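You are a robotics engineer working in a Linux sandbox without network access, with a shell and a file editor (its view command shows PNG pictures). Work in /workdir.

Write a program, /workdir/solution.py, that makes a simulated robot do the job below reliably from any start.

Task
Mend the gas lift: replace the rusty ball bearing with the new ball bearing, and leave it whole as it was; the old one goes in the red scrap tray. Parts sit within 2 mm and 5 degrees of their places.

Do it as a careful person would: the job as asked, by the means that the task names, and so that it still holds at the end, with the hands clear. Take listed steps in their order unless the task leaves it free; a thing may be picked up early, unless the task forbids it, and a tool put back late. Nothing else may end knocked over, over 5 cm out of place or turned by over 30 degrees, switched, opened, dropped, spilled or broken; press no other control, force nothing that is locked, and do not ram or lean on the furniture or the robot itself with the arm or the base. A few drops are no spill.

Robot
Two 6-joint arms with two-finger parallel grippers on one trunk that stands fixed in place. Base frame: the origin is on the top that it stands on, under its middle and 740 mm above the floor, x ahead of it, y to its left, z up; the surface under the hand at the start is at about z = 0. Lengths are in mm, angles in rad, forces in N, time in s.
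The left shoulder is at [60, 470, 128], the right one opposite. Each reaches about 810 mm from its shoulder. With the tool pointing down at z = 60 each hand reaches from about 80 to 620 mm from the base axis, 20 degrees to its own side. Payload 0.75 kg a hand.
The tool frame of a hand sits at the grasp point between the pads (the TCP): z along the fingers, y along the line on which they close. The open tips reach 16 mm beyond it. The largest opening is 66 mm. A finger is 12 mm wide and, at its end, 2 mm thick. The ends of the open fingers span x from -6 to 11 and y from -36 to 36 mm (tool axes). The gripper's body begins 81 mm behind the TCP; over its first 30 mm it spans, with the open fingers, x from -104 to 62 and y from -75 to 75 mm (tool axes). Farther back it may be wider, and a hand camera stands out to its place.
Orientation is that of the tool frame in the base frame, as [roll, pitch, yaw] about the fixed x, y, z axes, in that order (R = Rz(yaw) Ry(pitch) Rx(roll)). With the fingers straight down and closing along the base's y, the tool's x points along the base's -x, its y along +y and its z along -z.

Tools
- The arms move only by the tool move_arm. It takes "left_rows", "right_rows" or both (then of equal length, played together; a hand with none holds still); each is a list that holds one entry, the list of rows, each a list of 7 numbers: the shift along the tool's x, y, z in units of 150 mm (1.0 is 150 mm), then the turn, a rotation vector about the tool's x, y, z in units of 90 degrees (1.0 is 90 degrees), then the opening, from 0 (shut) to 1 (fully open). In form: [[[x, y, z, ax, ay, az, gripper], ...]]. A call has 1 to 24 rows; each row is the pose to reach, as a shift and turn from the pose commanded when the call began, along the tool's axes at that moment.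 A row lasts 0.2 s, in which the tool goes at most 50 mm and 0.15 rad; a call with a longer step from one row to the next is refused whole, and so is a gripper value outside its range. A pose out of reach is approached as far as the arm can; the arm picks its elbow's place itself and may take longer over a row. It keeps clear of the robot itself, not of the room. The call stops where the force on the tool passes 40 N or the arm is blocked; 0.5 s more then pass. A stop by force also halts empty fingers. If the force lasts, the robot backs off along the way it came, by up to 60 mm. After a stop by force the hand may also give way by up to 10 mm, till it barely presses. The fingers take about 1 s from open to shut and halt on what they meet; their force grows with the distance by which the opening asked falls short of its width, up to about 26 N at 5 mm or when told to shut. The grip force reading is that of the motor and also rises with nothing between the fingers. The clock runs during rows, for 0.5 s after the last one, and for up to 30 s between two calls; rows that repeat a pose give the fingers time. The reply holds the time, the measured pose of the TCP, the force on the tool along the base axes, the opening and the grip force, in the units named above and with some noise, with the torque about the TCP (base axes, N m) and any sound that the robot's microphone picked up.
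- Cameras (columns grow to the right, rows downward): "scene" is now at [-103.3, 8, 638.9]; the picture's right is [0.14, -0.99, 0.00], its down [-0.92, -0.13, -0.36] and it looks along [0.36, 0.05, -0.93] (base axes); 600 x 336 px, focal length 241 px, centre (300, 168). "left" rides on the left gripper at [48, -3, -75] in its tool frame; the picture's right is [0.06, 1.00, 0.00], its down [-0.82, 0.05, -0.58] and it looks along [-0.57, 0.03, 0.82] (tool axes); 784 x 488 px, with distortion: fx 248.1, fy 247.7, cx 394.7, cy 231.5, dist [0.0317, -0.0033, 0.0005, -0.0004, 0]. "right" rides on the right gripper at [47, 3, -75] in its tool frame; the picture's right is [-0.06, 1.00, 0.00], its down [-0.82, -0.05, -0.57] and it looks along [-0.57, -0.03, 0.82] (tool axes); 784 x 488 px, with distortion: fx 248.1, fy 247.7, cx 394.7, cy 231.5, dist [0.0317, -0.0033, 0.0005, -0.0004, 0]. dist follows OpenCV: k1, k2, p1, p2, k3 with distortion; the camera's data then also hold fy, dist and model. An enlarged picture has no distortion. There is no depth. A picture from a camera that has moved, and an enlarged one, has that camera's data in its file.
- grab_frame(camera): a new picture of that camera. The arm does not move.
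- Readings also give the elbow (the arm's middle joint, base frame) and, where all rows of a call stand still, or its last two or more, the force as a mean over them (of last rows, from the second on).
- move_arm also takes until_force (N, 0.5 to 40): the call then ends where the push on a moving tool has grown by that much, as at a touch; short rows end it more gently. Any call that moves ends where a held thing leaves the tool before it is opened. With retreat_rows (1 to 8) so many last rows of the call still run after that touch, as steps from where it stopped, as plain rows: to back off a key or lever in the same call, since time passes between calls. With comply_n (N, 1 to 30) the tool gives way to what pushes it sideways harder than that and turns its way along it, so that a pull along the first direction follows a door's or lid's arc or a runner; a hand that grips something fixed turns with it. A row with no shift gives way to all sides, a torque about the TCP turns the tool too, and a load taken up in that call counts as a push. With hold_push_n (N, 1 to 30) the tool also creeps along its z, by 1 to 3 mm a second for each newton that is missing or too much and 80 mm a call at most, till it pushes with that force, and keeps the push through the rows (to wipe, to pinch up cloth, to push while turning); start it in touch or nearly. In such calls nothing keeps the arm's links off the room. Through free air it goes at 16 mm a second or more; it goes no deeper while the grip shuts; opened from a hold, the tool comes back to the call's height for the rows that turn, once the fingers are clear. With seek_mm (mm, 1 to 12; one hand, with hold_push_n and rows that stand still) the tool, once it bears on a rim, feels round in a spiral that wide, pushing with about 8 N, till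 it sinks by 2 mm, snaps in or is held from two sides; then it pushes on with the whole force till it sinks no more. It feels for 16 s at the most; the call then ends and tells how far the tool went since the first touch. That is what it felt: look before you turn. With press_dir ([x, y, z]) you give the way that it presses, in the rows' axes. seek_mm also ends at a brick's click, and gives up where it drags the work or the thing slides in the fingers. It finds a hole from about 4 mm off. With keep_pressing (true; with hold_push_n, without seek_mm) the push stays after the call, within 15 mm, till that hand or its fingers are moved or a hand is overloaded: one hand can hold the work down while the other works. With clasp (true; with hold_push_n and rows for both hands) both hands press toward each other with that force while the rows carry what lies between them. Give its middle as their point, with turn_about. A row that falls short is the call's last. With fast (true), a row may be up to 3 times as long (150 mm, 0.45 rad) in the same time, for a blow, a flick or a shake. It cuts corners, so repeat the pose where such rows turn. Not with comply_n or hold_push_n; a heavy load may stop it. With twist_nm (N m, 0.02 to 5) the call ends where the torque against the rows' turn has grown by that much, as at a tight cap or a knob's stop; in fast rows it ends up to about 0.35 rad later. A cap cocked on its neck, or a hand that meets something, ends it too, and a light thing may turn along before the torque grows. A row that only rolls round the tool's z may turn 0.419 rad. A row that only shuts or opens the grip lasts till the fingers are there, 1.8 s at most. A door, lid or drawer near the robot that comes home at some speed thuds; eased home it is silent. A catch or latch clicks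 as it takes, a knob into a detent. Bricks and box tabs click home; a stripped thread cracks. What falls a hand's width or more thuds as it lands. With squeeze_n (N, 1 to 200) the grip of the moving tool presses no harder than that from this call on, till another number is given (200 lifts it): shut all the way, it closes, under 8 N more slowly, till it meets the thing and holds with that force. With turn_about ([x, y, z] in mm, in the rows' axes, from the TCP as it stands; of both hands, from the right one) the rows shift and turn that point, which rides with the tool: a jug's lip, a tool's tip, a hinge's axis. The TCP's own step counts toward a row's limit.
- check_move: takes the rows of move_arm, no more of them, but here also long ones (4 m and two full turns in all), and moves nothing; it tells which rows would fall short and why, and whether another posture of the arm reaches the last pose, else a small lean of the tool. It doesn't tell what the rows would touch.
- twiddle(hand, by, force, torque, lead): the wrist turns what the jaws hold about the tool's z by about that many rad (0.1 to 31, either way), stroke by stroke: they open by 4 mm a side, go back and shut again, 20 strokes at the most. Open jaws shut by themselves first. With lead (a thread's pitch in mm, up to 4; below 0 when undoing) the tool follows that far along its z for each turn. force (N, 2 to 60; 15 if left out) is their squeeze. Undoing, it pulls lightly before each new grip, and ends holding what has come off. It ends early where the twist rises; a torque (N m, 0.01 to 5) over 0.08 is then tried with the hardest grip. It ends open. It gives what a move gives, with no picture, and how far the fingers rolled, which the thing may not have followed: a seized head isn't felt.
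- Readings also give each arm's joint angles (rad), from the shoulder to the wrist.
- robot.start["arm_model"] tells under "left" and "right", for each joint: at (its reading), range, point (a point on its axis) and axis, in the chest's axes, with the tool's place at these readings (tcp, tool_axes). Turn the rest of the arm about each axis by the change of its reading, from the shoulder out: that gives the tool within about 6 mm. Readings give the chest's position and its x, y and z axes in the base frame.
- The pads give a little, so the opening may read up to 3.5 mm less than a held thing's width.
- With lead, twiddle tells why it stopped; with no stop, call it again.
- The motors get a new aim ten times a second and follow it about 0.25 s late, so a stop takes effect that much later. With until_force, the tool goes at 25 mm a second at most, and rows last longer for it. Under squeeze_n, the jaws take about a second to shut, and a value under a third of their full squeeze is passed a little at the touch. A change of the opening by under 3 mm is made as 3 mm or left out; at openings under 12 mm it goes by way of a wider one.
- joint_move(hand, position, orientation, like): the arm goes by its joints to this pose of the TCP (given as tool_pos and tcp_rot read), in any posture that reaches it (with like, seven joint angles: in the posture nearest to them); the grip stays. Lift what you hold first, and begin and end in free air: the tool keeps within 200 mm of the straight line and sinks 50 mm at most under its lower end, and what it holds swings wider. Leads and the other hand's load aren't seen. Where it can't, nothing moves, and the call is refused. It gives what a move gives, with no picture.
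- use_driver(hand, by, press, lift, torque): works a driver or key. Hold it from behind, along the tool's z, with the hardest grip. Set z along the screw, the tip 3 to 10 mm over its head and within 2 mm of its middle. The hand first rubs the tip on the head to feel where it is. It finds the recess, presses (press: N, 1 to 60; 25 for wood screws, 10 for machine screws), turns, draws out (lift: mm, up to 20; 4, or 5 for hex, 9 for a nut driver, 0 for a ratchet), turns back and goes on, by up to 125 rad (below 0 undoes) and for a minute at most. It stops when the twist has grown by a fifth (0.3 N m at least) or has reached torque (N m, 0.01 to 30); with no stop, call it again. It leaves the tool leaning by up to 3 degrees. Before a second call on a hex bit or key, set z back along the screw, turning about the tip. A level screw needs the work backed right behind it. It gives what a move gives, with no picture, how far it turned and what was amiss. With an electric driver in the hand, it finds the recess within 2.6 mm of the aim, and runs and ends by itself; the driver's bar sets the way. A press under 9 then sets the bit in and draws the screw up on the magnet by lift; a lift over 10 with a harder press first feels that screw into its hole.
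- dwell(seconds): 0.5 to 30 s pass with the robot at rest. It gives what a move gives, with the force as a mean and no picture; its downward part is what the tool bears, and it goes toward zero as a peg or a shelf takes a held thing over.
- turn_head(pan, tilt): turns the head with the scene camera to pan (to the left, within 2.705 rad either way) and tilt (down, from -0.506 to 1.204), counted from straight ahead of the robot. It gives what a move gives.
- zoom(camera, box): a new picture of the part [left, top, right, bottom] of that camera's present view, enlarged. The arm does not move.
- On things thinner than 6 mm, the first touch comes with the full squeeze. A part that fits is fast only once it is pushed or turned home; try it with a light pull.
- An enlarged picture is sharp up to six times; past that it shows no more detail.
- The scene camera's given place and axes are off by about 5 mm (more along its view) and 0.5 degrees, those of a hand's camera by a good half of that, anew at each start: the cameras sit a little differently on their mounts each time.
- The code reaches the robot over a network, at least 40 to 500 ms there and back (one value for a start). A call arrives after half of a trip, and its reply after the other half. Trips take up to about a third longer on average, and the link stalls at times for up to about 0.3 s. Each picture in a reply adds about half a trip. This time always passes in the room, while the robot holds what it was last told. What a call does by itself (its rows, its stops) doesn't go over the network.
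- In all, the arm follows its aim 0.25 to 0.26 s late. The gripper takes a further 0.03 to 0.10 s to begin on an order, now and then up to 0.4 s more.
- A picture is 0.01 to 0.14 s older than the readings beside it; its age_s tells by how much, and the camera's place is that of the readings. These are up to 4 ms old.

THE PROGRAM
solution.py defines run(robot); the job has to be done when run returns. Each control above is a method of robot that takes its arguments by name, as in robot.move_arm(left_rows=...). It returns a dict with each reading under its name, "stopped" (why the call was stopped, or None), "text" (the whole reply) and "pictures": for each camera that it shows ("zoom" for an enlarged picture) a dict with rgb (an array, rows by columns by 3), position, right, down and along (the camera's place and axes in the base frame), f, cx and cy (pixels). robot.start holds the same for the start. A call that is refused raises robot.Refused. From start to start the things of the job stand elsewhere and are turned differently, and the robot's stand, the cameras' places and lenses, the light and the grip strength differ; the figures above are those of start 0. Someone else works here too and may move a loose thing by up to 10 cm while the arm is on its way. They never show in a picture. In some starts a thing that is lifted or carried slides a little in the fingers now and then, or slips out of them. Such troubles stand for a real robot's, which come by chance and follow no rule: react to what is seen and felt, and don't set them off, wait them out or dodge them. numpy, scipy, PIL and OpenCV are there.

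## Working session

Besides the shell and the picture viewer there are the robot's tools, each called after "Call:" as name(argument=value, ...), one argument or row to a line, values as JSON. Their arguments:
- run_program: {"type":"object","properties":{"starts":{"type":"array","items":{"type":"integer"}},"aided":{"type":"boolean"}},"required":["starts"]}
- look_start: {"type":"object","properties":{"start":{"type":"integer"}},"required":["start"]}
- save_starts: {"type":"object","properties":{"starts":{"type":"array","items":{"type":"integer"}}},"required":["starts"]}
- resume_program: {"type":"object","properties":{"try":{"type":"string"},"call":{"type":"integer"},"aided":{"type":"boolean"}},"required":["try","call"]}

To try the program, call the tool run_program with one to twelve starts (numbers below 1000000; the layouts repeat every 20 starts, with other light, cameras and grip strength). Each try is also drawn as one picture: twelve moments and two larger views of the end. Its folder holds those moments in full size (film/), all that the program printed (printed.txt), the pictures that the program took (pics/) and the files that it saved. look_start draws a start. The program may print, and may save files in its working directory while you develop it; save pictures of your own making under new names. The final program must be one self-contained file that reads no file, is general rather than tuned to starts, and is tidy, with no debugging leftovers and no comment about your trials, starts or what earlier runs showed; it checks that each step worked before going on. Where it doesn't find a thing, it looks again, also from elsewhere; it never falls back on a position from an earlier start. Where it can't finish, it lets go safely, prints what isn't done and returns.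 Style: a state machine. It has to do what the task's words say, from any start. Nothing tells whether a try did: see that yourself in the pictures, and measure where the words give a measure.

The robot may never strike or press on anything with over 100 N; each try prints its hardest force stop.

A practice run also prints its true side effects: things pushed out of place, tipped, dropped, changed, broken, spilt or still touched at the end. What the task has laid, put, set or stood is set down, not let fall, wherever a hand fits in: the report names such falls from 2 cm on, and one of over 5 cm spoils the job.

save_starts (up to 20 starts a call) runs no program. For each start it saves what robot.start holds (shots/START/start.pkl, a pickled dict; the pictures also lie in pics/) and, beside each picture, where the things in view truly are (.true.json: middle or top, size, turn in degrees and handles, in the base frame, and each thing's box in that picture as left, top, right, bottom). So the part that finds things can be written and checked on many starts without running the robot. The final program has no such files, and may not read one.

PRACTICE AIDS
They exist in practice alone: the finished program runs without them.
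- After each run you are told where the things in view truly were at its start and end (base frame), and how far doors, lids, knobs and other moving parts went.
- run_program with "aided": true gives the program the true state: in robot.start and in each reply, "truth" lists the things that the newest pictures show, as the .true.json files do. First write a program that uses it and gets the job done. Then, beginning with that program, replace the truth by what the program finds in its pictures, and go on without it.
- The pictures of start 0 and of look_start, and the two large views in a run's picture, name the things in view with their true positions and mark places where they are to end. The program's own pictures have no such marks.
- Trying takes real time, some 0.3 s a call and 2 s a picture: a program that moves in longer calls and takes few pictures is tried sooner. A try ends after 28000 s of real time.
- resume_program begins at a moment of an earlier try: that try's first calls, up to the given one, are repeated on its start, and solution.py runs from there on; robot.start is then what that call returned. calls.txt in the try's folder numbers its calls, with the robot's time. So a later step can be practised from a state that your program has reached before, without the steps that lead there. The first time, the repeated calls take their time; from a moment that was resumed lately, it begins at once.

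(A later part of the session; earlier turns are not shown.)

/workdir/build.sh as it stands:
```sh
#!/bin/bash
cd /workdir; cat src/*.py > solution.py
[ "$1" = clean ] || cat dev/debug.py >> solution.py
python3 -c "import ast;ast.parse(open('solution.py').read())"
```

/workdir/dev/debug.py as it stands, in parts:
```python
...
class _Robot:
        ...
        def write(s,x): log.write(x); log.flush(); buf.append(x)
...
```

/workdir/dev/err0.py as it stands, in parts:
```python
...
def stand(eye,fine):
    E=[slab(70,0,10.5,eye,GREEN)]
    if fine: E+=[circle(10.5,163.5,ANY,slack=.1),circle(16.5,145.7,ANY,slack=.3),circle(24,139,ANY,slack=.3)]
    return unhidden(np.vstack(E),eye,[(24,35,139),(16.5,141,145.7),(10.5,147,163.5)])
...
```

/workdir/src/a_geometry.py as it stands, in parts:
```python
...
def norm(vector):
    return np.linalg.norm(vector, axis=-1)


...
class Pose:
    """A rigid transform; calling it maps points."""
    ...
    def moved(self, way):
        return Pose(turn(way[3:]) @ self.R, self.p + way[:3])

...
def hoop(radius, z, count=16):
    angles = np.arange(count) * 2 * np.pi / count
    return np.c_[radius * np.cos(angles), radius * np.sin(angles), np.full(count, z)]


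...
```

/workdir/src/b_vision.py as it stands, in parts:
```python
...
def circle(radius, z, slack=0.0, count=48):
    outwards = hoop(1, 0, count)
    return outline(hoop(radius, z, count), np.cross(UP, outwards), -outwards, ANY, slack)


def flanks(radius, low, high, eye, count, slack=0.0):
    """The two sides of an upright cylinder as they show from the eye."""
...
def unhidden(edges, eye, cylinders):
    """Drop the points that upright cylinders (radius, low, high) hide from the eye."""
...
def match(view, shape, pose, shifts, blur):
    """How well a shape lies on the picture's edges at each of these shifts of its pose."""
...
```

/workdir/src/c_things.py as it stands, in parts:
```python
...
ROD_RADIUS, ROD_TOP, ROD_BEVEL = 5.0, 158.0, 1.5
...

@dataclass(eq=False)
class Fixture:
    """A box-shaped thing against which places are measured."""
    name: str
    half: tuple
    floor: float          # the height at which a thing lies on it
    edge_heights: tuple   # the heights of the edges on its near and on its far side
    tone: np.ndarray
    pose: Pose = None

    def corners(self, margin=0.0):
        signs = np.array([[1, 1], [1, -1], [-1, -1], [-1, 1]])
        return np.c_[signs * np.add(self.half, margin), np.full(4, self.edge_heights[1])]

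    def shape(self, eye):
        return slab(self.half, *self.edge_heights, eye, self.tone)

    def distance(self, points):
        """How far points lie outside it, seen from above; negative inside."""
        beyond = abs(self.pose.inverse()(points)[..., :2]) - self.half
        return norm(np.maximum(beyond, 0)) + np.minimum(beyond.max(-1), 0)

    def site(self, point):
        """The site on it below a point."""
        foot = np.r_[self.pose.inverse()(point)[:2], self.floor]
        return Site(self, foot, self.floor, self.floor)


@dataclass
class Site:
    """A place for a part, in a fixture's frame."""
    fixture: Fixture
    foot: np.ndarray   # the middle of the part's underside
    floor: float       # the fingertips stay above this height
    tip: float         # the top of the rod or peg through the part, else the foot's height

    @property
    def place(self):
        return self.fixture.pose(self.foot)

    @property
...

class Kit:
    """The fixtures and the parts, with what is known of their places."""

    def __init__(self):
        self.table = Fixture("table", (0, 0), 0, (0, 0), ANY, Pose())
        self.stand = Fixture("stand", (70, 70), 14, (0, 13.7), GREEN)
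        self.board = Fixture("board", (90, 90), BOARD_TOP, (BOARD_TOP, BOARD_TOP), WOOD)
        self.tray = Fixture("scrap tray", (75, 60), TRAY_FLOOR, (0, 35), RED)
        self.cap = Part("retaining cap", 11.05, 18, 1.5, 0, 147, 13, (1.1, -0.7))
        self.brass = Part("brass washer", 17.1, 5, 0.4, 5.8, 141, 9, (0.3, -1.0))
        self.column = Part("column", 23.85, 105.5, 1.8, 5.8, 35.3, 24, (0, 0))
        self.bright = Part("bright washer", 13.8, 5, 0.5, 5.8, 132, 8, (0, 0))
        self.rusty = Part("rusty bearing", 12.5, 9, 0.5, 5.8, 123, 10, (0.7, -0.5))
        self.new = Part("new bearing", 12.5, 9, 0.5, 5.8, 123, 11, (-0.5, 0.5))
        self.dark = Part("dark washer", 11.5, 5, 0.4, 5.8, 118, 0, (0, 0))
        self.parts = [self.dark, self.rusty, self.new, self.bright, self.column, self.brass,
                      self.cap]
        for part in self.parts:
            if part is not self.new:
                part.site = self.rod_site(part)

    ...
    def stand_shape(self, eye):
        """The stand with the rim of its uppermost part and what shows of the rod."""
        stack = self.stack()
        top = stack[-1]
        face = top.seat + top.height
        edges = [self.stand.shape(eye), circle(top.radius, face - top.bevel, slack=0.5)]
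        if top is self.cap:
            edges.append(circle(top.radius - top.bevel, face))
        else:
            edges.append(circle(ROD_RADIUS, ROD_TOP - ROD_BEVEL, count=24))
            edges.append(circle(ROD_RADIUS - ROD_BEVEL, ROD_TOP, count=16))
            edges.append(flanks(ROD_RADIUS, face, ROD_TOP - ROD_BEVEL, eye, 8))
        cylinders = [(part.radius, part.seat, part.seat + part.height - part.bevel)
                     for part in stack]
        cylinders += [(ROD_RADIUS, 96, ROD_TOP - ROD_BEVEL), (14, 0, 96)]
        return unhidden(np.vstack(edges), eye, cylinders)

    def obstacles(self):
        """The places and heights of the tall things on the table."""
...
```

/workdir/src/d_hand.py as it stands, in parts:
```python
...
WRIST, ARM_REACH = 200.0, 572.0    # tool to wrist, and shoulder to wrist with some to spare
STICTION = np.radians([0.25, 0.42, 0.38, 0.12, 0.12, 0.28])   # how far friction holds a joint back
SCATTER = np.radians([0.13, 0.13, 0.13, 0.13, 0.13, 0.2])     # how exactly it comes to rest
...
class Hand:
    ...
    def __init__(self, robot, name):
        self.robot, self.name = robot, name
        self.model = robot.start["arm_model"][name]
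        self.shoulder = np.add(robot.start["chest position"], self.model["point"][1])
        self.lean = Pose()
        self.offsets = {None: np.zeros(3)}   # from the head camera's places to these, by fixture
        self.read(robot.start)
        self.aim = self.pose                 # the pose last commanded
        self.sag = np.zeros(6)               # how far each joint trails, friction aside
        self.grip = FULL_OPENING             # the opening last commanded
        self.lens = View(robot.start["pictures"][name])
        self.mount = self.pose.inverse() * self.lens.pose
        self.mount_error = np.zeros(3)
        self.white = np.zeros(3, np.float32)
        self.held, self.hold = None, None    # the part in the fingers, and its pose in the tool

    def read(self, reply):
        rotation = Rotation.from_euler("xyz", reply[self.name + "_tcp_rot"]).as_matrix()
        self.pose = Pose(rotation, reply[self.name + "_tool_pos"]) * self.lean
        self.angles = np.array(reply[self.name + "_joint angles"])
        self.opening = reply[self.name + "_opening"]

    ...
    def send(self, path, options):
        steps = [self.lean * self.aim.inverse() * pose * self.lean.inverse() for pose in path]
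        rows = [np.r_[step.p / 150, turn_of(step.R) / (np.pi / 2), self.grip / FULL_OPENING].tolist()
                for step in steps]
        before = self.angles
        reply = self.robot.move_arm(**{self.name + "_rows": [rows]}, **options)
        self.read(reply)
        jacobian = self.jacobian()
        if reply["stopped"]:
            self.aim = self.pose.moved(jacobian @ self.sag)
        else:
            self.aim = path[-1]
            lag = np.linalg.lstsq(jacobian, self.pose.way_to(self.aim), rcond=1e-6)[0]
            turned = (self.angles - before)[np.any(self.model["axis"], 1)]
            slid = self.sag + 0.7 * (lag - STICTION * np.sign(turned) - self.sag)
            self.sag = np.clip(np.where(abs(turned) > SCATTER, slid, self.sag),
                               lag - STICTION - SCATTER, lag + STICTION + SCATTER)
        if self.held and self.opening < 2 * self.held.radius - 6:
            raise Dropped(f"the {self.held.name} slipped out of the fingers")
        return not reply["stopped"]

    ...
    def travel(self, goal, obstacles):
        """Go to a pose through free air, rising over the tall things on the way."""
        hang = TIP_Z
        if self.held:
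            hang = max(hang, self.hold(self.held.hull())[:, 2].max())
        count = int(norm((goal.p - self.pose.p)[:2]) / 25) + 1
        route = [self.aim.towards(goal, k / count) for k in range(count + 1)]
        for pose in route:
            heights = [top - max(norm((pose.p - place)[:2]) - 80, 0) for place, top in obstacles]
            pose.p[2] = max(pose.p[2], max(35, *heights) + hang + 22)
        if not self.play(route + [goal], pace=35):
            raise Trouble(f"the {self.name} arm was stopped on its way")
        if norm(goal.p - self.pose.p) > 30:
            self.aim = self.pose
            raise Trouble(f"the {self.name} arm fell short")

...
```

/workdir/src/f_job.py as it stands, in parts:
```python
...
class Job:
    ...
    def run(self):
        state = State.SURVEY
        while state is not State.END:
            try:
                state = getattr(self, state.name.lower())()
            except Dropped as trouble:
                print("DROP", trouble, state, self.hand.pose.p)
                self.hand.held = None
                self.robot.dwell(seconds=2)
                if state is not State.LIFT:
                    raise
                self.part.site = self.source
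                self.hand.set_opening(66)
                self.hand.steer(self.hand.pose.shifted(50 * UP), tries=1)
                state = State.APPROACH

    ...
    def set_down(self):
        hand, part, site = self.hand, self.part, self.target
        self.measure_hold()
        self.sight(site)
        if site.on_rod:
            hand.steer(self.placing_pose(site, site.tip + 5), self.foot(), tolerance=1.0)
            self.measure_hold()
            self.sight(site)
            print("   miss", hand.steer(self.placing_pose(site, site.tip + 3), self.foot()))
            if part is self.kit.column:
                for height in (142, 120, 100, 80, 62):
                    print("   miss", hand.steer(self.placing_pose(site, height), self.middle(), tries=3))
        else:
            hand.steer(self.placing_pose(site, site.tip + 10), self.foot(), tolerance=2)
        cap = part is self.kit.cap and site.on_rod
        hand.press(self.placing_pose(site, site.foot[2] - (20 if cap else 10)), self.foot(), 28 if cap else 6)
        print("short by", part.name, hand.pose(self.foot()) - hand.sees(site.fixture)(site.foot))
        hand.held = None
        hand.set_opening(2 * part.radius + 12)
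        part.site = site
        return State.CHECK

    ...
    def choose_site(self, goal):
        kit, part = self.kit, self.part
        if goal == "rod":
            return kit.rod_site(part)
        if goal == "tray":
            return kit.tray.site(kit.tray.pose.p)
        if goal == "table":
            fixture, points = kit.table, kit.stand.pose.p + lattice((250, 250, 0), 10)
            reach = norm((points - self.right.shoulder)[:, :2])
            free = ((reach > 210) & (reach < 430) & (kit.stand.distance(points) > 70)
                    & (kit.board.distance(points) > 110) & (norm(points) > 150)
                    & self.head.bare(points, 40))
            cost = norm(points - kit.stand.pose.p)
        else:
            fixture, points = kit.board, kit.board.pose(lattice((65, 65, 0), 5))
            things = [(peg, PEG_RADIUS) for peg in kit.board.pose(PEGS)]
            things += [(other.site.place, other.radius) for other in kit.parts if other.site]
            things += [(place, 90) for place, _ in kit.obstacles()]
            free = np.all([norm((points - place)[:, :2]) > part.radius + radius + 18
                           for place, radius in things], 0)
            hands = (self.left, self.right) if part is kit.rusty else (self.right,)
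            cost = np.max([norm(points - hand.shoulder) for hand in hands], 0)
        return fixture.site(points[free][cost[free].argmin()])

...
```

```bash
cd /workdir && python3 - <<'E'
p='src/c_things.py'; s=open(p).read()
a=s.index("@dataclass(eq=False)\nclass Part"); b=s.index("class Kit:")
s=s[:a]+'''@dataclass(eq=False)
class Part:
    """A round part. Its frame sits in the middle of its top, with z upwards."""
    name: str
    radius: float
    height: float
    bevel: float       # of its outer edge
    bore: float        # the radius of its hole
    seat: float        # the height of its foot on the rod
    depth: float       # how far below its top the fingertips take it
    colour: tuple      # the chroma of its top face under white light
    balls: float = 0   # how far a bearing's balls stand out of its cage
    site: Site = None

    def hull(self, margin=0.0):
        radius = self.radius + margin
        return np.vstack([hoop(radius, margin), hoop(radius, -self.height - margin)])

    def face(self):
        """Points on its top face, clear of a bearing's balls."""
        radii = self.bore + 0.7, self.radius - self.bevel - 0.7
        return np.vstack([hoop(radius, -self.balls) for radius in radii])

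    def body(self):
        """The radius of its side, and the heights between which that lies."""
        return self.radius, self.balls + self.bevel / 2 - self.height, -self.balls - self.bevel

    def shape(self, eye, rod=0.0):
        """Its edges as they show from the eye, with a rod standing so far out of it."""
        _, low, high = self.body()
        edges = [circle(self.radius, high), circle(self.radius, low)]
        if self.bevel:
            edges.append(circle(self.radius - self.bevel, 0))
        if self.height > 15:
            edges.append(flanks(self.radius, low, high, eye, 12))
        edges = [unhidden(np.vstack(edges), eye, [self.body()])]
        if self.bore:
            mouth = 0.6 if self.bevel else 0
            edges.append(circle(self.bore, -self.balls - mouth, count=24))
            edges.append(circle(self.bore + mouth, -self.balls, count=24))
        edges = np.vstack(edges)
        return unhidden(edges, eye, [(ROD_RADIUS, low, rod)]) if rod > 0 else edges


'''+s[b:]
a=s.index('        self.cap = Part('); b=s.index('        self.parts = [')
s=s[:a]+'''        self.cap = Part("retaining cap", 11.05, 18, 1.5, 0, 147, 13, (0.8, -0.55))
        self.brass = Part("brass washer", 17, 5, 0.3, 5.45, 141, 5, (0.24, -0.7))
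        self.column = Part("column", 23.85, 105.5, 1.8, 5.6, 35.3, 24, (0, 0.03))
        self.bright = Part("bright washer", 13.5, 5, 0.3, 5.45, 132, 6.5, (0, 0.03))
        self.rusty = Part("rusty bearing", 12.5, 9, 0, 6, 123, 9, (0.4, -0.22), 1.25)
        self.new = Part("new bearing", 12.5, 9, 0, 6, 123, 9, (-0.45, 0.45), 1.25)
        self.dark = Part("dark washer", 11.5, 5, 0.3, 5.45, 118, 0, (-0.1, 0.05))
'''+s[b:]
s=s.replace('''        face = top.seat + top.height
        edges = [self.stand.shape(eye), circle(top.radius, face - top.bevel, slack=0.5)]
''','''        face = top.seat + top.height
        edges = [self.stand.shape(eye), circle(top.radius, face + top.body()[2], slack=0.5)]
''')
s=s.replace('''        cylinders = [(part.radius, part.seat, part.seat + part.height - part.bevel)
                     for part in stack]
''','''        cylinders = [(part.radius, part.seat, part.seat + part.height + part.body()[2])
                     for part in stack]
''')
open(p,'w').write(s)

p='src/d_hand.py'; s=open(p).read()
s=s.replace('''            self.aim = self.pose.moved(jacobian @ self.sag)
        else:''','''            self.aim = self.pose
            if "line" in reply["stopped"]:
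                nearest = min(path, key=lambda pose: norm(pose.p - self.pose.p))
                self.aim = Pose(nearest.R, [*nearest.p[:2], self.pose.p[2] + 2])
        else:''')
s=s.replace('''        for pose in route:
            heights''','''        ends = [min(norm(pose.p[:2]), TRUNK) for pose in (self.aim, goal)]
        for k, pose in enumerate(route):
            berth = min(TRUNK, ends[0] + 20 * k, ends[1] + 20 * (count - k))
            pose.p[:2] *= max(1, berth / norm(pose.p[:2]))
            heights''')
s=s.replace('''STICTION =''','''TRUNK = 140.0                      # the distance that the tool keeps from the base axis
STICTION =''')
open(p,'w').write(s)
p='src/f_job.py'; s=open(p).read()
s=s.replace('''            things += [(place, 90) for place, _ in kit.obstacles()]
''','''            things += [(place, 90) for place, _ in kit.obstacles()] + [(np.zeros(3), 95)]
''')
s=s.replace('''                print("DROP", trouble, state, self.hand.pose.p)''','''                print("DROP", trouble, state, self.hand.pose.p, self.robot.n)''')
s=s.replace('print("short by", part.name,','print("   short by", part.name,')
open(p,'w').write(s)
E
cat > dev/sum.py <<'E'
import sys,re,glob,numpy as np
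def vec(t): return [np.array(x.split(),float) for x in re.findall(r'\[([-\d\. e+]+)\]',t)]
for d in sorted(glob.glob(f'/workdir/runs/{sys.argv[1]}*'),key=lambda d:int(d.split('start')[1])):
    out=[];st='';fit=''
    for l in open(d+'/log.txt'):
        l=re.sub(' +',' ',l.rstrip()) if l.startswith('  ') else '!'+l.rstrip()
        if l.startswith('!=='): w=l.split(); st=f"{w[1]}/{w[2][:6]}@{w[-1]}"; continue
        if l.startswith(' fit#'):
            fit=l.split()[0][3:]; sh=float(re.search(r'share (\S+)',l)[1]); v=vec(l.split('moved')[1])
            if re.match(r' fit#\d+ (stand|board|scrap)',l) and 'survey' not in st and (sh<.7 or np.linalg.norm(v[0])>28): out.append(f"{st} {l[1:90]}")
        elif l.startswith(' NOTE'):
            if float(l.split('score')[1].split()[0])<.55: out.append(f"{st} {fit} {l[6:]}")
        elif l.startswith(' hold'):
            v=vec(l)
            if np.linalg.norm(v[2])>1.2 or np.linalg.norm(v[3])>2.5: out.append(f"{st} {fit} hold change {v[2]} {v[3]}")
        elif l.startswith(' grasp'):
            if abs(vec(l)[0][1])>1.5: out.append(f"{st}{l}")
        elif l.startswith(' miss'):
            if np.linalg.norm(vec(l)[0][:2])>1.5: out.append(f"{st}{l}")
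        elif l.startswith(' short'):
            if abs(vec(l)[0][2])>2.5: out.append(f"{st}{l}")
        elif 'heard' in l and not re.search('heard: (pop|click)$',l): out.append(f"{st} {l.split()[0]} {l[l.index('heard'):]}")
        elif l.startswith('!') and len(l)>1 and 'Traceback' not in l: out.append(f"{st} {l[1:].replace('<run_path>.','')[:150]}")
    print('##',d.split('/')[-1],st); print(''.join('  '+o+'\n' for o in out),end='')
E
./build.sh
```

```text
(no output)
```

Call:
run_program(
  starts=[0,1,2,3,4,6],
)

```text
start 0: the program ran to its end; ended at 187 s after 171 calls; force stops 1, the hardest at 44 N; side effects: lift right is still touched; picture: runs/014_start0/film.png
truly, at the start (base frame, mm): gas lift stand middle [18.0, -153.0, 79.0], turned -79.0 degrees; new ball bearing middle [98.0, 134.0, 27.0], turned -90.0 degrees; lift column middle [18.0, -153.0, 88.0], turned -79.0 degrees; brass end washer middle [18.0, -153.0, 143.0], turned -79.0 degrees; retaining cap middle [18.0, -153.0, 156.0], turned -79.0 degrees; scrap tray top [127.0, 281.0, 4.0], turned -87.0 degrees; red scrap tray middle [127.0, 281.0, 18.0], turned -87.0 degrees
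truly, at the end (base frame, mm): gas lift stand middle [18.0, -154.0, 79.0], turned -79.0 degrees; dark race washer middle [19.0, -153.0, 121.0], turned -80.0 degrees; new ball bearing middle [99.0, 133.0, 27.0], turned -90.0 degrees; bright race washer middle [114.0, 71.0, 15.0], turned -94.0 degrees; lift column middle [-121.0, -172.0, 53.0], turned -57.0 degrees; brass end washer middle [160.0, 57.0, 15.0], turned -98.0 degrees; retaining cap middle [138.0, 16.0, 21.0], turned -98.0 degrees; rusty ball bearing middle [209.0, 73.0, 17.0], turned -104.0 degrees; scrap tray top [127.0, 281.0, 4.0], turned -87.0 degrees; bearing board middle [149.0, 83.0, 14.0], turned -90.0 degrees; gas lift leaflet middle [363.0, 35.0, 133.0], turned -88.0 degrees; red scrap tray middle [127.0, 281.0, 18.0], turned -87.0 degrees
Traceback (most recent call last):
<run_path>.Trouble: the left hand met something real 170 s

start 1: the program ran to its end; ended at 220 s after 175 calls; force stops 0; side effects: none; picture: runs/014_start1/film.png
truly, at the start (base frame, mm): gas lift stand middle [204.0, -151.0, 79.0], turned -124.0 degrees; new ball bearing middle [204.0, 125.0, 27.0], turned -89.0 degrees; lift column middle [204.0, -151.0, 88.0], turned -124.0 degrees; brass end washer middle [204.0, -151.0, 143.0], turned -124.0 degrees; retaining cap middle [204.0, -151.0, 156.0], turned -124.0 degrees; scrap tray top [236.0, 268.0, 4.0], turned -87.0 degrees; gas lift leaflet middle [473.0, 53.0, 133.0], turned -94.0 degrees; red scrap tray middle [236.0, 268.0, 18.0], turned -87.0 degrees; bearing board middle [255.0, 76.0, 14.0], turned -89.0 degrees
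truly, at the end (base frame, mm): gas lift stand middle [204.0, -151.0, 79.0], turned -124.0 degrees; rod bumper middle [204.0, -151.0, 107.0], turned -124.0 degrees; dark race washer middle [204.0, -151.0, 121.0], turned -124.0 degrees; new ball bearing middle [204.0, 125.0, 27.0], turned -89.0 degrees; bright race washer middle [240.0, 53.0, 15.0], turned -120.0 degrees; lift column middle [301.0, -260.0, 53.0], turned -149.0 degrees; brass end washer middle [189.0, 70.0, 15.0], turned -114.0 degrees; retaining cap middle [244.0, 9.0, 21.0], turned -121.0 degrees; rusty ball bearing middle [260.0, 126.0, 17.0], turned -138.0 degrees; scrap tray top [236.0, 268.0, 4.0], turned -87.0 degrees; bearing board middle [255.0, 76.0, 14.0], turned -89.0 degrees; gas lift leaflet middle [473.0, 53.0, 133.0], turned -94.0 degrees; red scrap tray middle [236.0, 268.0, 18.0], turned -87.0 degrees
Traceback (most recent call last):
<run_path>.Trouble: missed real 178 s

start 2: the program ran to its end; ended at 364 s after 364 calls; force stops 0; side effects: none; picture: runs/014_start2/film.png
truly, at the start (base frame, mm): gas lift stand middle [104.0, -193.0, 79.0], turned -129.0 degrees; new ball bearing middle [152.0, 75.0, 27.0], turned -92.0 degrees; lift column middle [104.0, -193.0, 88.0], turned -129.0 degrees; brass end washer middle [104.0, -193.0, 143.0], turned -129.0 degrees; retaining cap middle [104.0, -193.0, 156.0], turned -129.0 degrees; scrap tray top [180.0, 228.0, 4.0], turned -96.0 degrees; gas lift leaflet middle [415.0, -28.0, 133.0], turned -88.0 degrees; red scrap tray middle [180.0, 228.0, 18.0], turned -96.0 degrees
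truly, at the end (base frame, mm): gas lift stand middle [104.0, -193.0, 79.0], turned -129.0 degrees; lift column middle [105.0, -193.0, 88.0], turned -130.0 degrees; brass end washer middle [104.0, -193.0, 143.0], turned -129.0 degrees; retaining cap middle [104.0, -193.0, 156.0], turned -129.0 degrees; rusty ball bearing middle [176.0, 227.0, 9.0], turned -133.0 degrees; scrap tray top [175.0, 226.0, 4.0], turned -96.0 degrees; red scrap tray middle [175.0, 226.0, 18.0], turned -96.0 degrees
 real 333 s

start 3: the program ran to its end; ended at 371 s after 356 calls; force stops 0; side effects: none; picture: runs/014_start3/film.png
truly, at the start (base frame, mm): gas lift stand middle [108.0, -266.0, 79.0], turned -79.0 degrees; new ball bearing middle [155.0, 64.0, 27.0], turned -90.0 degrees; lift column middle [108.0, -266.0, 88.0], turned -79.0 degrees; brass end washer middle [108.0, -266.0, 143.0], turned -79.0 degrees; retaining cap middle [108.0, -266.0, 156.0], turned -79.0 degrees; scrap tray top [159.0, 233.0, 4.0], turned -75.0 degrees; red scrap tray middle [159.0, 233.0, 18.0], turned -75.0 degrees
truly, at the end (base frame, mm): gas lift stand middle [108.0, -266.0, 79.0], turned -79.0 degrees; lift column middle [108.0, -265.0, 88.0], turned -77.0 degrees; brass end washer middle [108.0, -266.0, 143.0], turned -73.0 degrees; retaining cap middle [108.0, -266.0, 156.0], turned -75.0 degrees; rusty ball bearing middle [161.0, 234.0, 9.0], turned -86.0 degrees; scrap tray top [159.0, 233.0, 4.0], turned -75.0 degrees; red scrap tray middle [159.0, 233.0, 18.0], turned -75.0 degrees
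 real 316 s

start 4: the program ran to its end; ended at 0 s after 1 calls; force stops 0; side effects: none; picture: runs/014_start4/film.png
truly, at the start (base frame, mm): gas lift stand middle [267.0, -285.0, 79.0], turned -111.0 degrees; new ball bearing middle [191.0, 12.0, 27.0], turned -83.0 degrees; lift column middle [267.0, -285.0, 88.0], turned -111.0 degrees; brass end washer middle [267.0, -285.0, 143.0], turned -111.0 degrees; retaining cap middle [267.0, -285.0, 156.0], turned -111.0 degrees; scrap tray top [227.0, 173.0, 4.0], turned -88.0 degrees; gas lift leaflet middle [470.0, -72.0, 133.0], turned -90.0 degrees
truly, at the end (base frame, mm): gas lift stand middle [267.0, -285.0, 79.0], turned -111.0 degrees; new ball bearing middle [191.0, 12.0, 27.0], turned -83.0 degrees; lift column middle [267.0, -285.0, 88.0], turned -111.0 degrees; brass end washer middle [267.0, -285.0, 143.0], turned -111.0 degrees; retaining cap middle [267.0, -285.0, 156.0], turned -111.0 degrees; scrap tray top [227.0, 173.0, 4.0], turned -88.0 degrees; gas lift leaflet middle [470.0, -72.0, 133.0], turned -90.0 degrees
Traceback (most recent call last):
<run_path>.Trouble: no fingertips real 1 s

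start 6: the program ran to its end; ended at 281 s after 255 calls; force stops 0; side effects: none; picture: runs/014_start6/film.png
truly, at the start (base frame, mm): gas lift stand middle [155.0, -330.0, 79.0], turned -89.0 degrees; new ball bearing middle [189.0, -17.0, 27.0], turned -81.0 degrees; lift column middle [155.0, -330.0, 88.0], turned -89.0 degrees; brass end washer middle [155.0, -330.0, 143.0], turned -89.0 degrees; retaining cap middle [155.0, -330.0, 156.0], turned -89.0 degrees; scrap tray top [237.0, 181.0, 4.0], turned -74.0 degrees; gas lift leaflet middle [477.0, -90.0, 133.0], turned -88.0 degrees; red scrap tray middle [237.0, 181.0, 18.0], turned -74.0 degrees
truly, at the end (base frame, mm): gas lift stand middle [155.0, -330.0, 79.0], turned -89.0 degrees; rod bumper middle [155.0, -330.0, 107.0], turned -89.0 degrees; new ball bearing middle [155.0, -330.0, 128.0], turned -95.0 degrees; bright race washer middle [73.0, -139.0, 3.0], turned -7.0 degrees; lift column middle [295.0, -322.0, 53.0], turned -114.0 degrees; brass end washer middle [183.0, -75.0, 15.0], turned -77.0 degrees; retaining cap middle [248.0, -126.0, 21.0], turned -83.0 degrees; rusty ball bearing middle [236.0, 183.0, 9.0], turned -63.0 degrees; scrap tray top [237.0, 181.0, 4.0], turned -74.0 degrees; bearing board middle [246.0, -60.0, 14.0], turned -81.0 degrees; gas lift leaflet middle [477.0, -90.0, 133.0], turned -88.0 degrees; red scrap tray middle [237.0, 181.0, 18.0], turned -74.0 degrees
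DROP the brass washer slipped out of the fingers State.LIFT [ 156.4 -329.2  190.8] 44
DROP the bright washer slipped out of the fingers State.CARRY [ 190.7 -213.6  161. ] 254
Traceback (most recent call last):
<run_path>.Dropped: the bright washer slipped out of the fingers real 243 s
```

```bash
cd /workdir; python3 dev/sum.py 014
```

```text
## 014_start0 grasp/rusty@164
  lift/column@68 miss [ 1.3 -1.51 -0.56]
  set_down/rusty@148 short by rusty bearing [-0.43 -0.1 2.92]
  grasp/rusty@164 #53 rusty bearing score 0.53 share 0.47 chroma [ 0.4 -0.24] lum 3.99
  grasp/rusty@164 Trouble: the left hand met something
## 014_start1 grasp/rusty@167
  approach/retain@7 fit#5 stand [8] share 0.93 moved [-22.11 20.86 1.2 ] [ 2.13 2.22 -1.47] at [ 188.94 -139.
  grasp/rusty@167 #53 rusty bearing score 0.02 share 0.00 chroma [ 0.19 -0.29] lum 4.55
  grasp/rusty@167 Trouble: missed
## 014_start2 finish/retain@363
  approach/retain@7 fit#6 stand_shape [8, 9] share 0.69 moved [0.05 0.04 0.29] [-0.13 -0.05 0.01] at [ 104.27
  set_down/column@96 short by column [0.8 1.44 5.99]
  set_down/bright@117 short by bright washer [ 0.42 -1.05 3.12]
  lift/rusty@142 #46 hold change [-1.09 -0.33 -0.4 ] [-2.5  -0.99  0.02]
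  set_down/rusty@148 short by rusty bearing [-0.12 -1.41 2.98]
  grasp/rusty@162 grasp [ 4.2 -1.62 6.86]
  lift/rusty@172 #54 hold change [-1.29  0.13  0.21] [ 0.58 -0.26  0.  ]
  set_down/rusty@176 #55 hold change [-0.06  0.15 -0.32] [-2.26  1.23  0.03]
  lift/new@206 #62 hold change [-0.94 -0.09 -0.99] [-2.97  0.61  0.11]
  set_down/retain@348 359 heard: snap
  set_down/retain@348 short by retaining cap [-0.02 3.05 -2.8 ]
  check/retain@360 fit#121 stand_shape [120, 121] share 0.61 moved [-0.01 -2.18 4.22] [-0.25 -0.23 -0.01] at
## 014_start3 finish/retain@355
  approach/retain@7 fit#6 stand_shape [8, 9] share 0.61 moved [-1.09 -2.36 5.9 ] [-0.35 0.2 -0.01] at [ 104.1
  lift/retain@15 #9 hold change [-0.84 -0.04  3.65] [0.68 0.27 0.  ]
  set_down/brass@46 #19 hold change [-1.03  0.06  2.7 ] [-2.55 -0.46  0.  ]
  lift/column@68 miss [-1.39 -0.98 -1.17]
  lift/column@68 miss [-1.07 -1.08 -0.99]
  set_down/rusty@171 #55 hold change [-0.12 -0.11 -0.29] [-2.68 -0.75  0.05]
  lift/new@200 #62 hold change [-0.15  0.05 -0.21] [-2.68  0.18  0.06]
  set_down/column@266 short by column [ 0.79 -1.95 17.49]
  set_down/brass@313 short by brass washer [ 1.1 -0.95 12.37]
  set_down/retain@340 351 heard: snap
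  set_down/retain@340 short by retaining cap [ 1.68 1.43 -2.84]
  check/retain@352 fit#121 stand_shape [120, 121] share 0.69 moved [-0.92 -1.77 3.96] [-0.21 0.22 -0.02] at 
## 014_start4 survey/call@0
  survey/call@0 Trouble: no fingertips
## 014_start6 carry/bright@253
  approach/retain@7 fit#6 stand_shape [8, 9] share 0.68 moved [-1.47 -1.72 4.68] [-0.21 0.26 0. ] at [ 153.37
  lift/retain@16 #9 hold change [-0.92 -0.12  2.91] [ 0.55  0.36 -0.  ]
  lift/brass@41 DROP the brass washer slipped out of the fingers State.LIFT [ 156.4 -329.2  190.8] 44
  set_down/bright@129 #43 hold change [ 0.04 -0.01  1.21] [-0.02 -0.09 -0.  ]
  lift/new@209 #67 hold change [-0.94 -0.21 -0.53] [-2.82  0.07  0.04]
  set_down/new@215 #68 hold change [-0.37  0.02  1.21] [-0.71  0.19  0.03]
  carry/bright@253 DROP the bright washer slipped out of the fingers State.CARRY [ 190.7 -213.6  161. ] 254
  carry/bright@253 Dropped: the bright washer slipped out of the fingers
```

```bash
cd /workdir; sed -n '/== approach rusty bearing call 1[56]/,$p' runs/014_start0/log.txt | head -22 | cut -c1-150; sed -n '/== approach rusty bearing call 16/,$p' runs/014_start1/log.txt | head -10 | cut -c1-150; head -3 runs/014_start4/log.txt; python3 dev/show.py 4 014_start0 51 52 53 014_start1 51 52 53 014_start4 0 014_start3 6 014_start2 121
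```

```text
== approach rusty bearing call 161
  162 mv l 19 [  77.6  -405.21  243.19]  -> [220.6, 75.2, 74.5] F [-1.9, 6.1, -0.2] o 38.8 
   fit#51 board [54] share 0.73 moved [ 0.09  9.3  -7.84] [ 3.02 -0.03 -7.38] at [154.52  87.93  -7.84]
   fit#52 <lambda> [55] share 0.44 moved [-0.06  0.04  0.14] [-0. -0.  0.] at [211.36  74.19  13.  ]
   NOTE rusty bearing score 0.65 share 0.44 chroma [ 0.42 -0.27] lum 4.18
== grasp rusty bearing call 164
  165 mv l 4 [ 2.1  -7.56 41.65]  -> [214.1, 67.9, 38.1] F [1.1, -1.0, 2.3] o 38.8 
  166 mv l 2 [ 3.    1.34 -4.38]  -> [213.6, 70.8, 36.2] F [2.4, -4.8, 0.5] o 38.8 
   fit#53 <lambda> [56] share 0.47 moved [ 0.17 -0.38 -0.64] [-0.  0.  0.] at [212.53  73.31  12.37]
   NOTE rusty bearing score 0.53 share 0.47 chroma [ 0.4  -0.24] lum 3.99
  168 mv l 2 [-0.47 -0.04 20.48]  -> [212.9, 70.3, 30.8] F [-1.1, 4.1, 18.3] o 38.8 
  169 mv l 2 [-2.83  1.98  4.93]  -> [212.9, 70.1, 30.8] F [-5.3, 13.1, 23.8] o 38.8 
  170 mv l 2 [-0.27 -0.12  6.99]  -> [212.9, 69.8, 30.8] F [-6.9, 18.9, 31.1] o 38.8 
  171 mv l 2 [-0.17 -0.04  6.9 ]  -> [213.1, 69.5, 31.0] F [-1.0, 1.2, 1.4] o 38.8 (left hand): the force on the tool passed its limit at 44 N (the re
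Traceback (most recent call last):
  File "solution.py", line 1102, in run
    try: _run(_Robot(robot))
         ~~~~^^^^^^^^^^^^^^^
  File "solution.py", line 1036, in run
    Job(robot).run()
    ~~~~~~~~~~~~~~^^
  File "solution.py", line 798, in run
== approach rusty bearing call 164
  165 mv l 19 [   7.67 -413.56  241.92]  -> [289.5, 61.3, 78.7] F [-3.5, 6.3, -0.4] o 39.0 
   fit#51 board [54] share 1.00 moved [ 1.78 15.75  0.69] [0.93 0.55 0.84] at [257.91  83.76   0.69]
   fit#52 <lambda> [55] share 0.90 moved [0.06 0.04 0.12] [-0. -0.  0.] at [288.14  73.29  21.15]
   NOTE rusty bearing score 0.86 share 0.90 chroma [ 0.44 -0.28] lum 4.10
== grasp rusty bearing call 167
  168 mv l 4 [12.29  8.83 39.19]  -> [291.4, 71.1, 44.8] F [-0.4, -2.1, 2.5] o 39.0 
  169 mv l 2 [-2.26 -3.23 -5.3 ]  -> [290.3, 71.7, 44.1] F [-1.5, 1.7, 0.6] o 39.0 
   fit#53 <lambda> [56] share 0.00 moved [0. 0. 0.] [0. 0. 0.] at [288.64  74.29  21.15]
   NOTE rusty bearing score 0.02 share 0.00 chroma [ 0.19 -0.29] lum 4.55
== survey  call 0
   fit#0 <lambda> [2] share 0.67 moved [-0.51 -0.16  3.24] [-0.  0.  0.] at [300.3  469.02 360.84]
Traceback (most recent call last):
```

View /workdir/m.png

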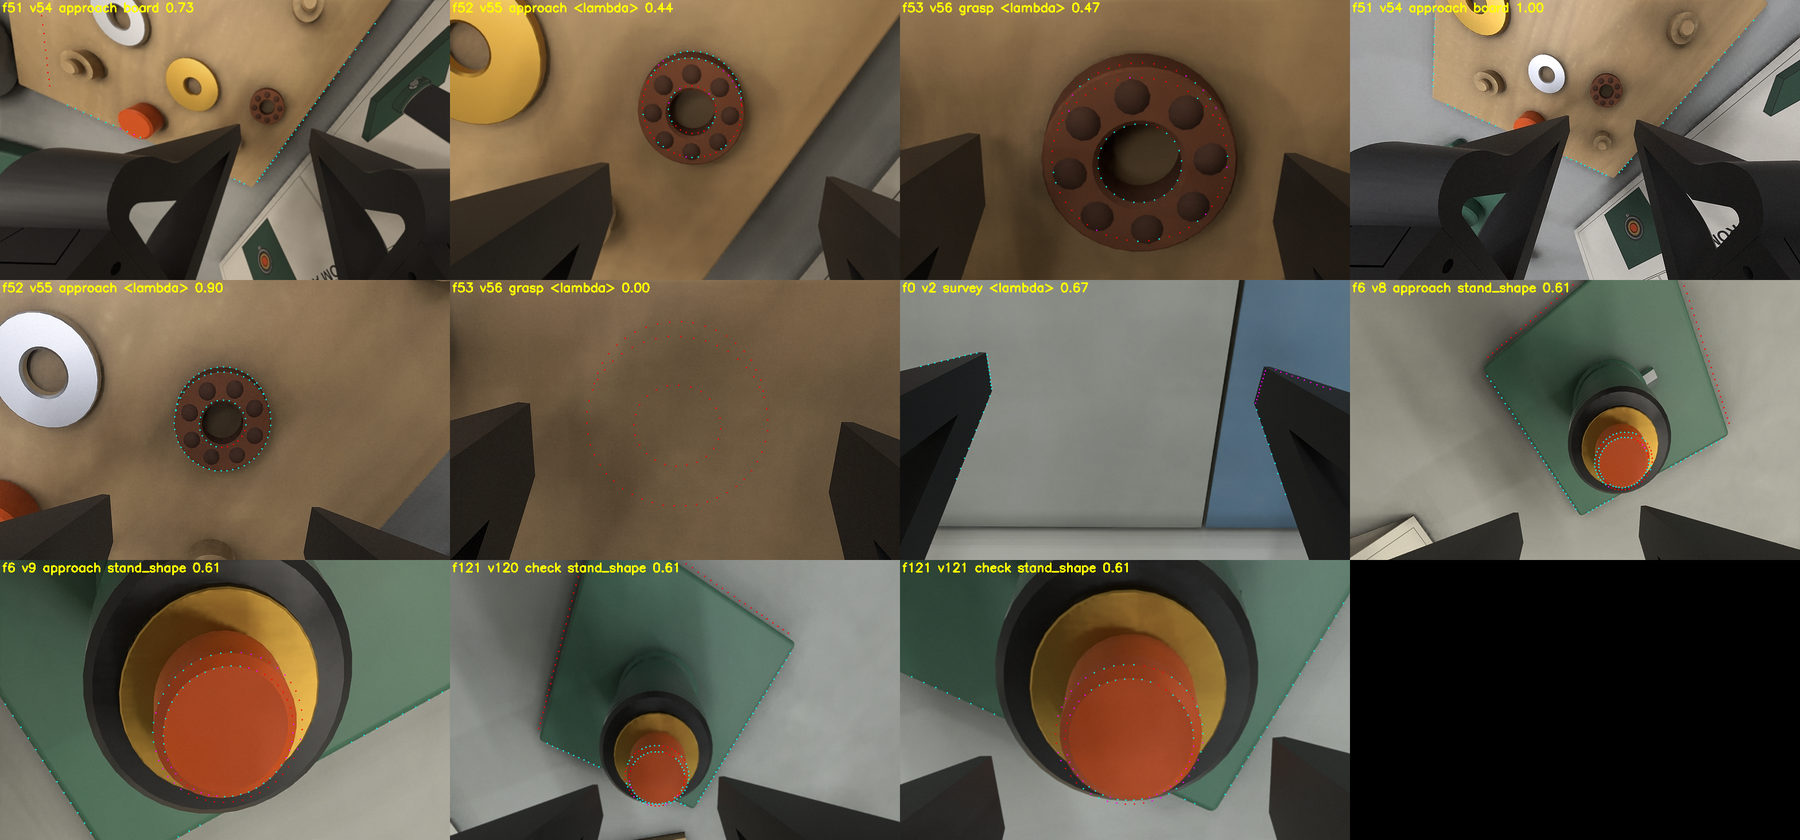

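```bash
cd /workdir; (sed -n '/== set_down column call 266/,/== check/p' runs/014_start3/log.txt;  sed -n '/== set_down brass washer call 313/,/== check/p' runs/014_start3/log.txt) | grep -v "NOTE\|lambda" | sed 's/  */ /g' | cut -c1-125; python3 dev/show.py 3 014_start3 19 v107 v108 v109 v110 v96
```

```text
== set_down column call 266
 hold [ 2.48 0.14 -8.72] [ 0.06 0.49 -57.29] change [-0. 0.06 -0.03] [ 0.06 -0.1 -0. ]
 fit#89 stand [91] share 1.00 moved [ 0.03 0.08 -0.79] [-0.12 -0.1 0.83] at [ 105.59 -270.41 -0.72]
 fit#90 stand_shape [91, 92] share 1.00 moved [0.04 0.02 0.08] [-0. 0. -0.01] at [ 105.07 -269.68 -0.63]
 270 mv r 4 [ 1.48 3.53 37.83] -> [104.5, -266.4, 259.2] F [2.3, 3.1, -0.5] o 48.7 
 271 mv r 2 [-0.89 -2.97 -0.6 ] -> [105.4, -268.5, 259.0] F [-1.0, -2.6, -5.4] o 48.7 
 272 mv r 2 [-2.06 2.37 0.43] -> [105.7, -266.2, 259.0] F [1.9, -0.4, -3.5] o 48.7 
 273 mv r 2 [ 1.32 -0.94 -0.18] -> [105.1, -266.8, 259.1] F [-1.0, -1.3, -4.2] o 48.7 
 hold [ 2.47 0.15 -8.69] [ 0.04 0.61 -57.29] change [-0.01 0.01 0.03] [-0.02 0.11 0. ]
 fit#92 stand [94] share 1.00 moved [ 0.06 -0.37 0.1 ] [ 0.04 0.02 -0.28] at [ 105.14 -270.04 -0.53]
 fit#93 stand_shape [94, 95] share 0.99 moved [0.05 0.01 0.05] [-0.01 -0.06 0.01] at [ 105.31 -270.23 -0.48]
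 277 mv r 2 [ 1.07 -1.46 2.83] -> [105.2, -267.1, 258.9] F [-1.3, 0.9, -0.1] o 48.7 
 278 mv r 2 [-2.76 0.95 -0.26] -> [105.4, -266.1, 257.3] F [-0.8, -2.8, -2.8] o 48.7 
 279 mv r 2 [ 2.09 0.36 -3.29] -> [105.2, -266.4, 258.3] F [0.2, 2.8, -2.3] o 48.7 
 280 mv r 2 [ 0.42 -1.46 4.22] -> [105.5, -266.8, 258.2] F [-0.4, -0.7, -1.9] o 48.7 
 miss [-0.22 -0.25 -0.9 ]
 281 mv r 3 [ 1.05 0.16 17.85] -> [106.2, -267.1, 238.6] F [1.2, 3.0, -0.8] o 48.7 
 282 mv r 2 [-0.98 0.22 -0.56] -> [105.3, -268.2, 238.0] F [0.4, 0.9, -3.3] o 48.7 
 283 mv r 2 [-1.98 -0.55 -1.5 ] -> [105.4, -268.2, 238.1] F [0.0, -1.7, -4.0] o 48.7 
 miss [0. 0.63 0.21]
 284 mv r 3 [ 2.19 -0.98 22.08] -> [106.2, -267.4, 218.4] F [1.4, 2.9, -0.4] o 48.7 
 285 mv r 2 [-0.72 0.74 4.5 ] -> [106.0, -266.6, 215.8] F [1.1, 0.0, -0.2] o 48.7 
 286 mv r 2 [ 0.72 -0.87 -6.08] -> [105.6, -268.5, 216.8] F [-0.7, 1.8, -3.7] o 48.7 
 miss [-0.23 0.98 -0.49]
 287 mv r 3 [-0.28 0.12 24.19] -> [105.9, -267.6, 196.5] F [1.2, 2.9, -0.8] o 48.7 
 288 mv r 2 [-1.13 0.08 -2.3 ] -> [106.1, -267.5, 196.3] F [0.9, 1.8, -2.4] o 48.7 
 289 mv r 2 [ 0.81 -0.26 0.13] -> [105.4, -268.4, 196.4] F [1.0, -0.3, -2.8] o 48.7 
 miss [-0.05 0.57 -0.08]
 290 mv r 3 [-0.11 -1.67 23.47] -> [105.4, -267.9, 176.7] F [-0.8, -0.1, 0.0] o 48.7 
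 miss [-0.05 0.03 -0.37]
 291 mv r 3 [-0.37 -0.82 18.24] -> [105.5, -268.2, 159.3] F [-0.7, 0.8, -1.1] o 48.7 
 292 mv r 2 [-1.33 -0.14 -1.41] -> [106.0, -267.9, 157.5] F [-2.0, -2.8, -4.1] o 48.7 
 293 mv r 2 [ 0.37 0.76 -3.78] -> [105.9, -268.0, 158.7] F [0.1, 1.3, -4.7] o 48.7 
 miss [-0.46 0.34 -0.39]
 294 mv r 1 [ 0.63 -0.37 3.76] -> [105.5, -267.9, 158.8] F [-0.6, -0.3, -2.9] o 48.7 
 295 mv r 10 [-0.26 -0.73 38.12] {'until_force': 6} -> [106.1, -269.3, 149.1] F [0.0, -0.5, -4.9] o 48.4 (right hand): the fo
 short by column [ 0.79 -1.95 17.49]
 296 mv r 1 [ 0. -0. 0.] -> [105.9, -270.1, 149.7] F [0.1, -1.2, -3.0] o 59.4 
== check column call 296
== set_down brass washer call 313
 hold [ 2.57 0.02 11.17] [ 0.75 0.16 -57.29] change [-0.05 0.01 0.16] [ 0.24 -0.02 0. ]
 fit#102 stand [103] share 1.00 moved [ 0.07 0.27 -0.19] [0.03 0.04 0.65] at [ 105.41 -270.07 -0.4 ]
 fit#103 stand_shape [103, 104] share 0.91 moved [0.04 0.03 0.05] [ 0.09 -0.01 -0.01] at [ 105.55 -270.1 -0.35]
 317 mv r 4 [ 1.63 1.15 40.61] -> [107.0, -267.6, 179.7] F [1.1, 4.0, 0.3] o 31.9 
 hold [ 2.62 0.01 11.06] [ 0.61 0.25 -57.29] change [ 0.04 -0.01 -0.11] [-0.14 0.08 -0. ]
 fit#105 stand [106] share 1.00 moved [-0.17 -0.01 0.35] [-0.03 0.05 -0.33] at [ 105.35 -270.44 0.01]
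 fit#106 stand_shape [106, 107] share 1.00 moved [-0.03 0.06 0.01] [-0.1 -0.28 -0.06] at [ 105.5 -270.31 0.02]
 321 mv r 2 [-2.51 1.23 3.19] -> [106.6, -266.9, 176.9] F [0.2, -0.6, 0.0] o 31.9 
 322 mv r 2 [-0.09 0.63 -2.72] -> [105.6, -266.9, 176.8] F [0.4, -0.2, -1.1] o 31.9 
 miss [-0.14 -0.42 0.24]
 323 mv r 1 [-0.11 -1.61 2.5 ] -> [106.7, -267.0, 176.5] F [1.3, -1.1, 0.4] o 31.9 
 324 mv r 8 [ 0.01 -1.8 30.75] {'until_force': 6} -> [106.5, -268.2, 169.4] F [-0.4, -0.7, -3.2] o 31.9 (right hand): the for
 short by brass washer [ 1.1 -0.95 12.37]
 325 mv r 1 [0. 0. 0.] -> [105.9, -268.6, 169.8] F [-1.1, -1.6, -3.6] o 46.1 
== check brass washer call 325
```

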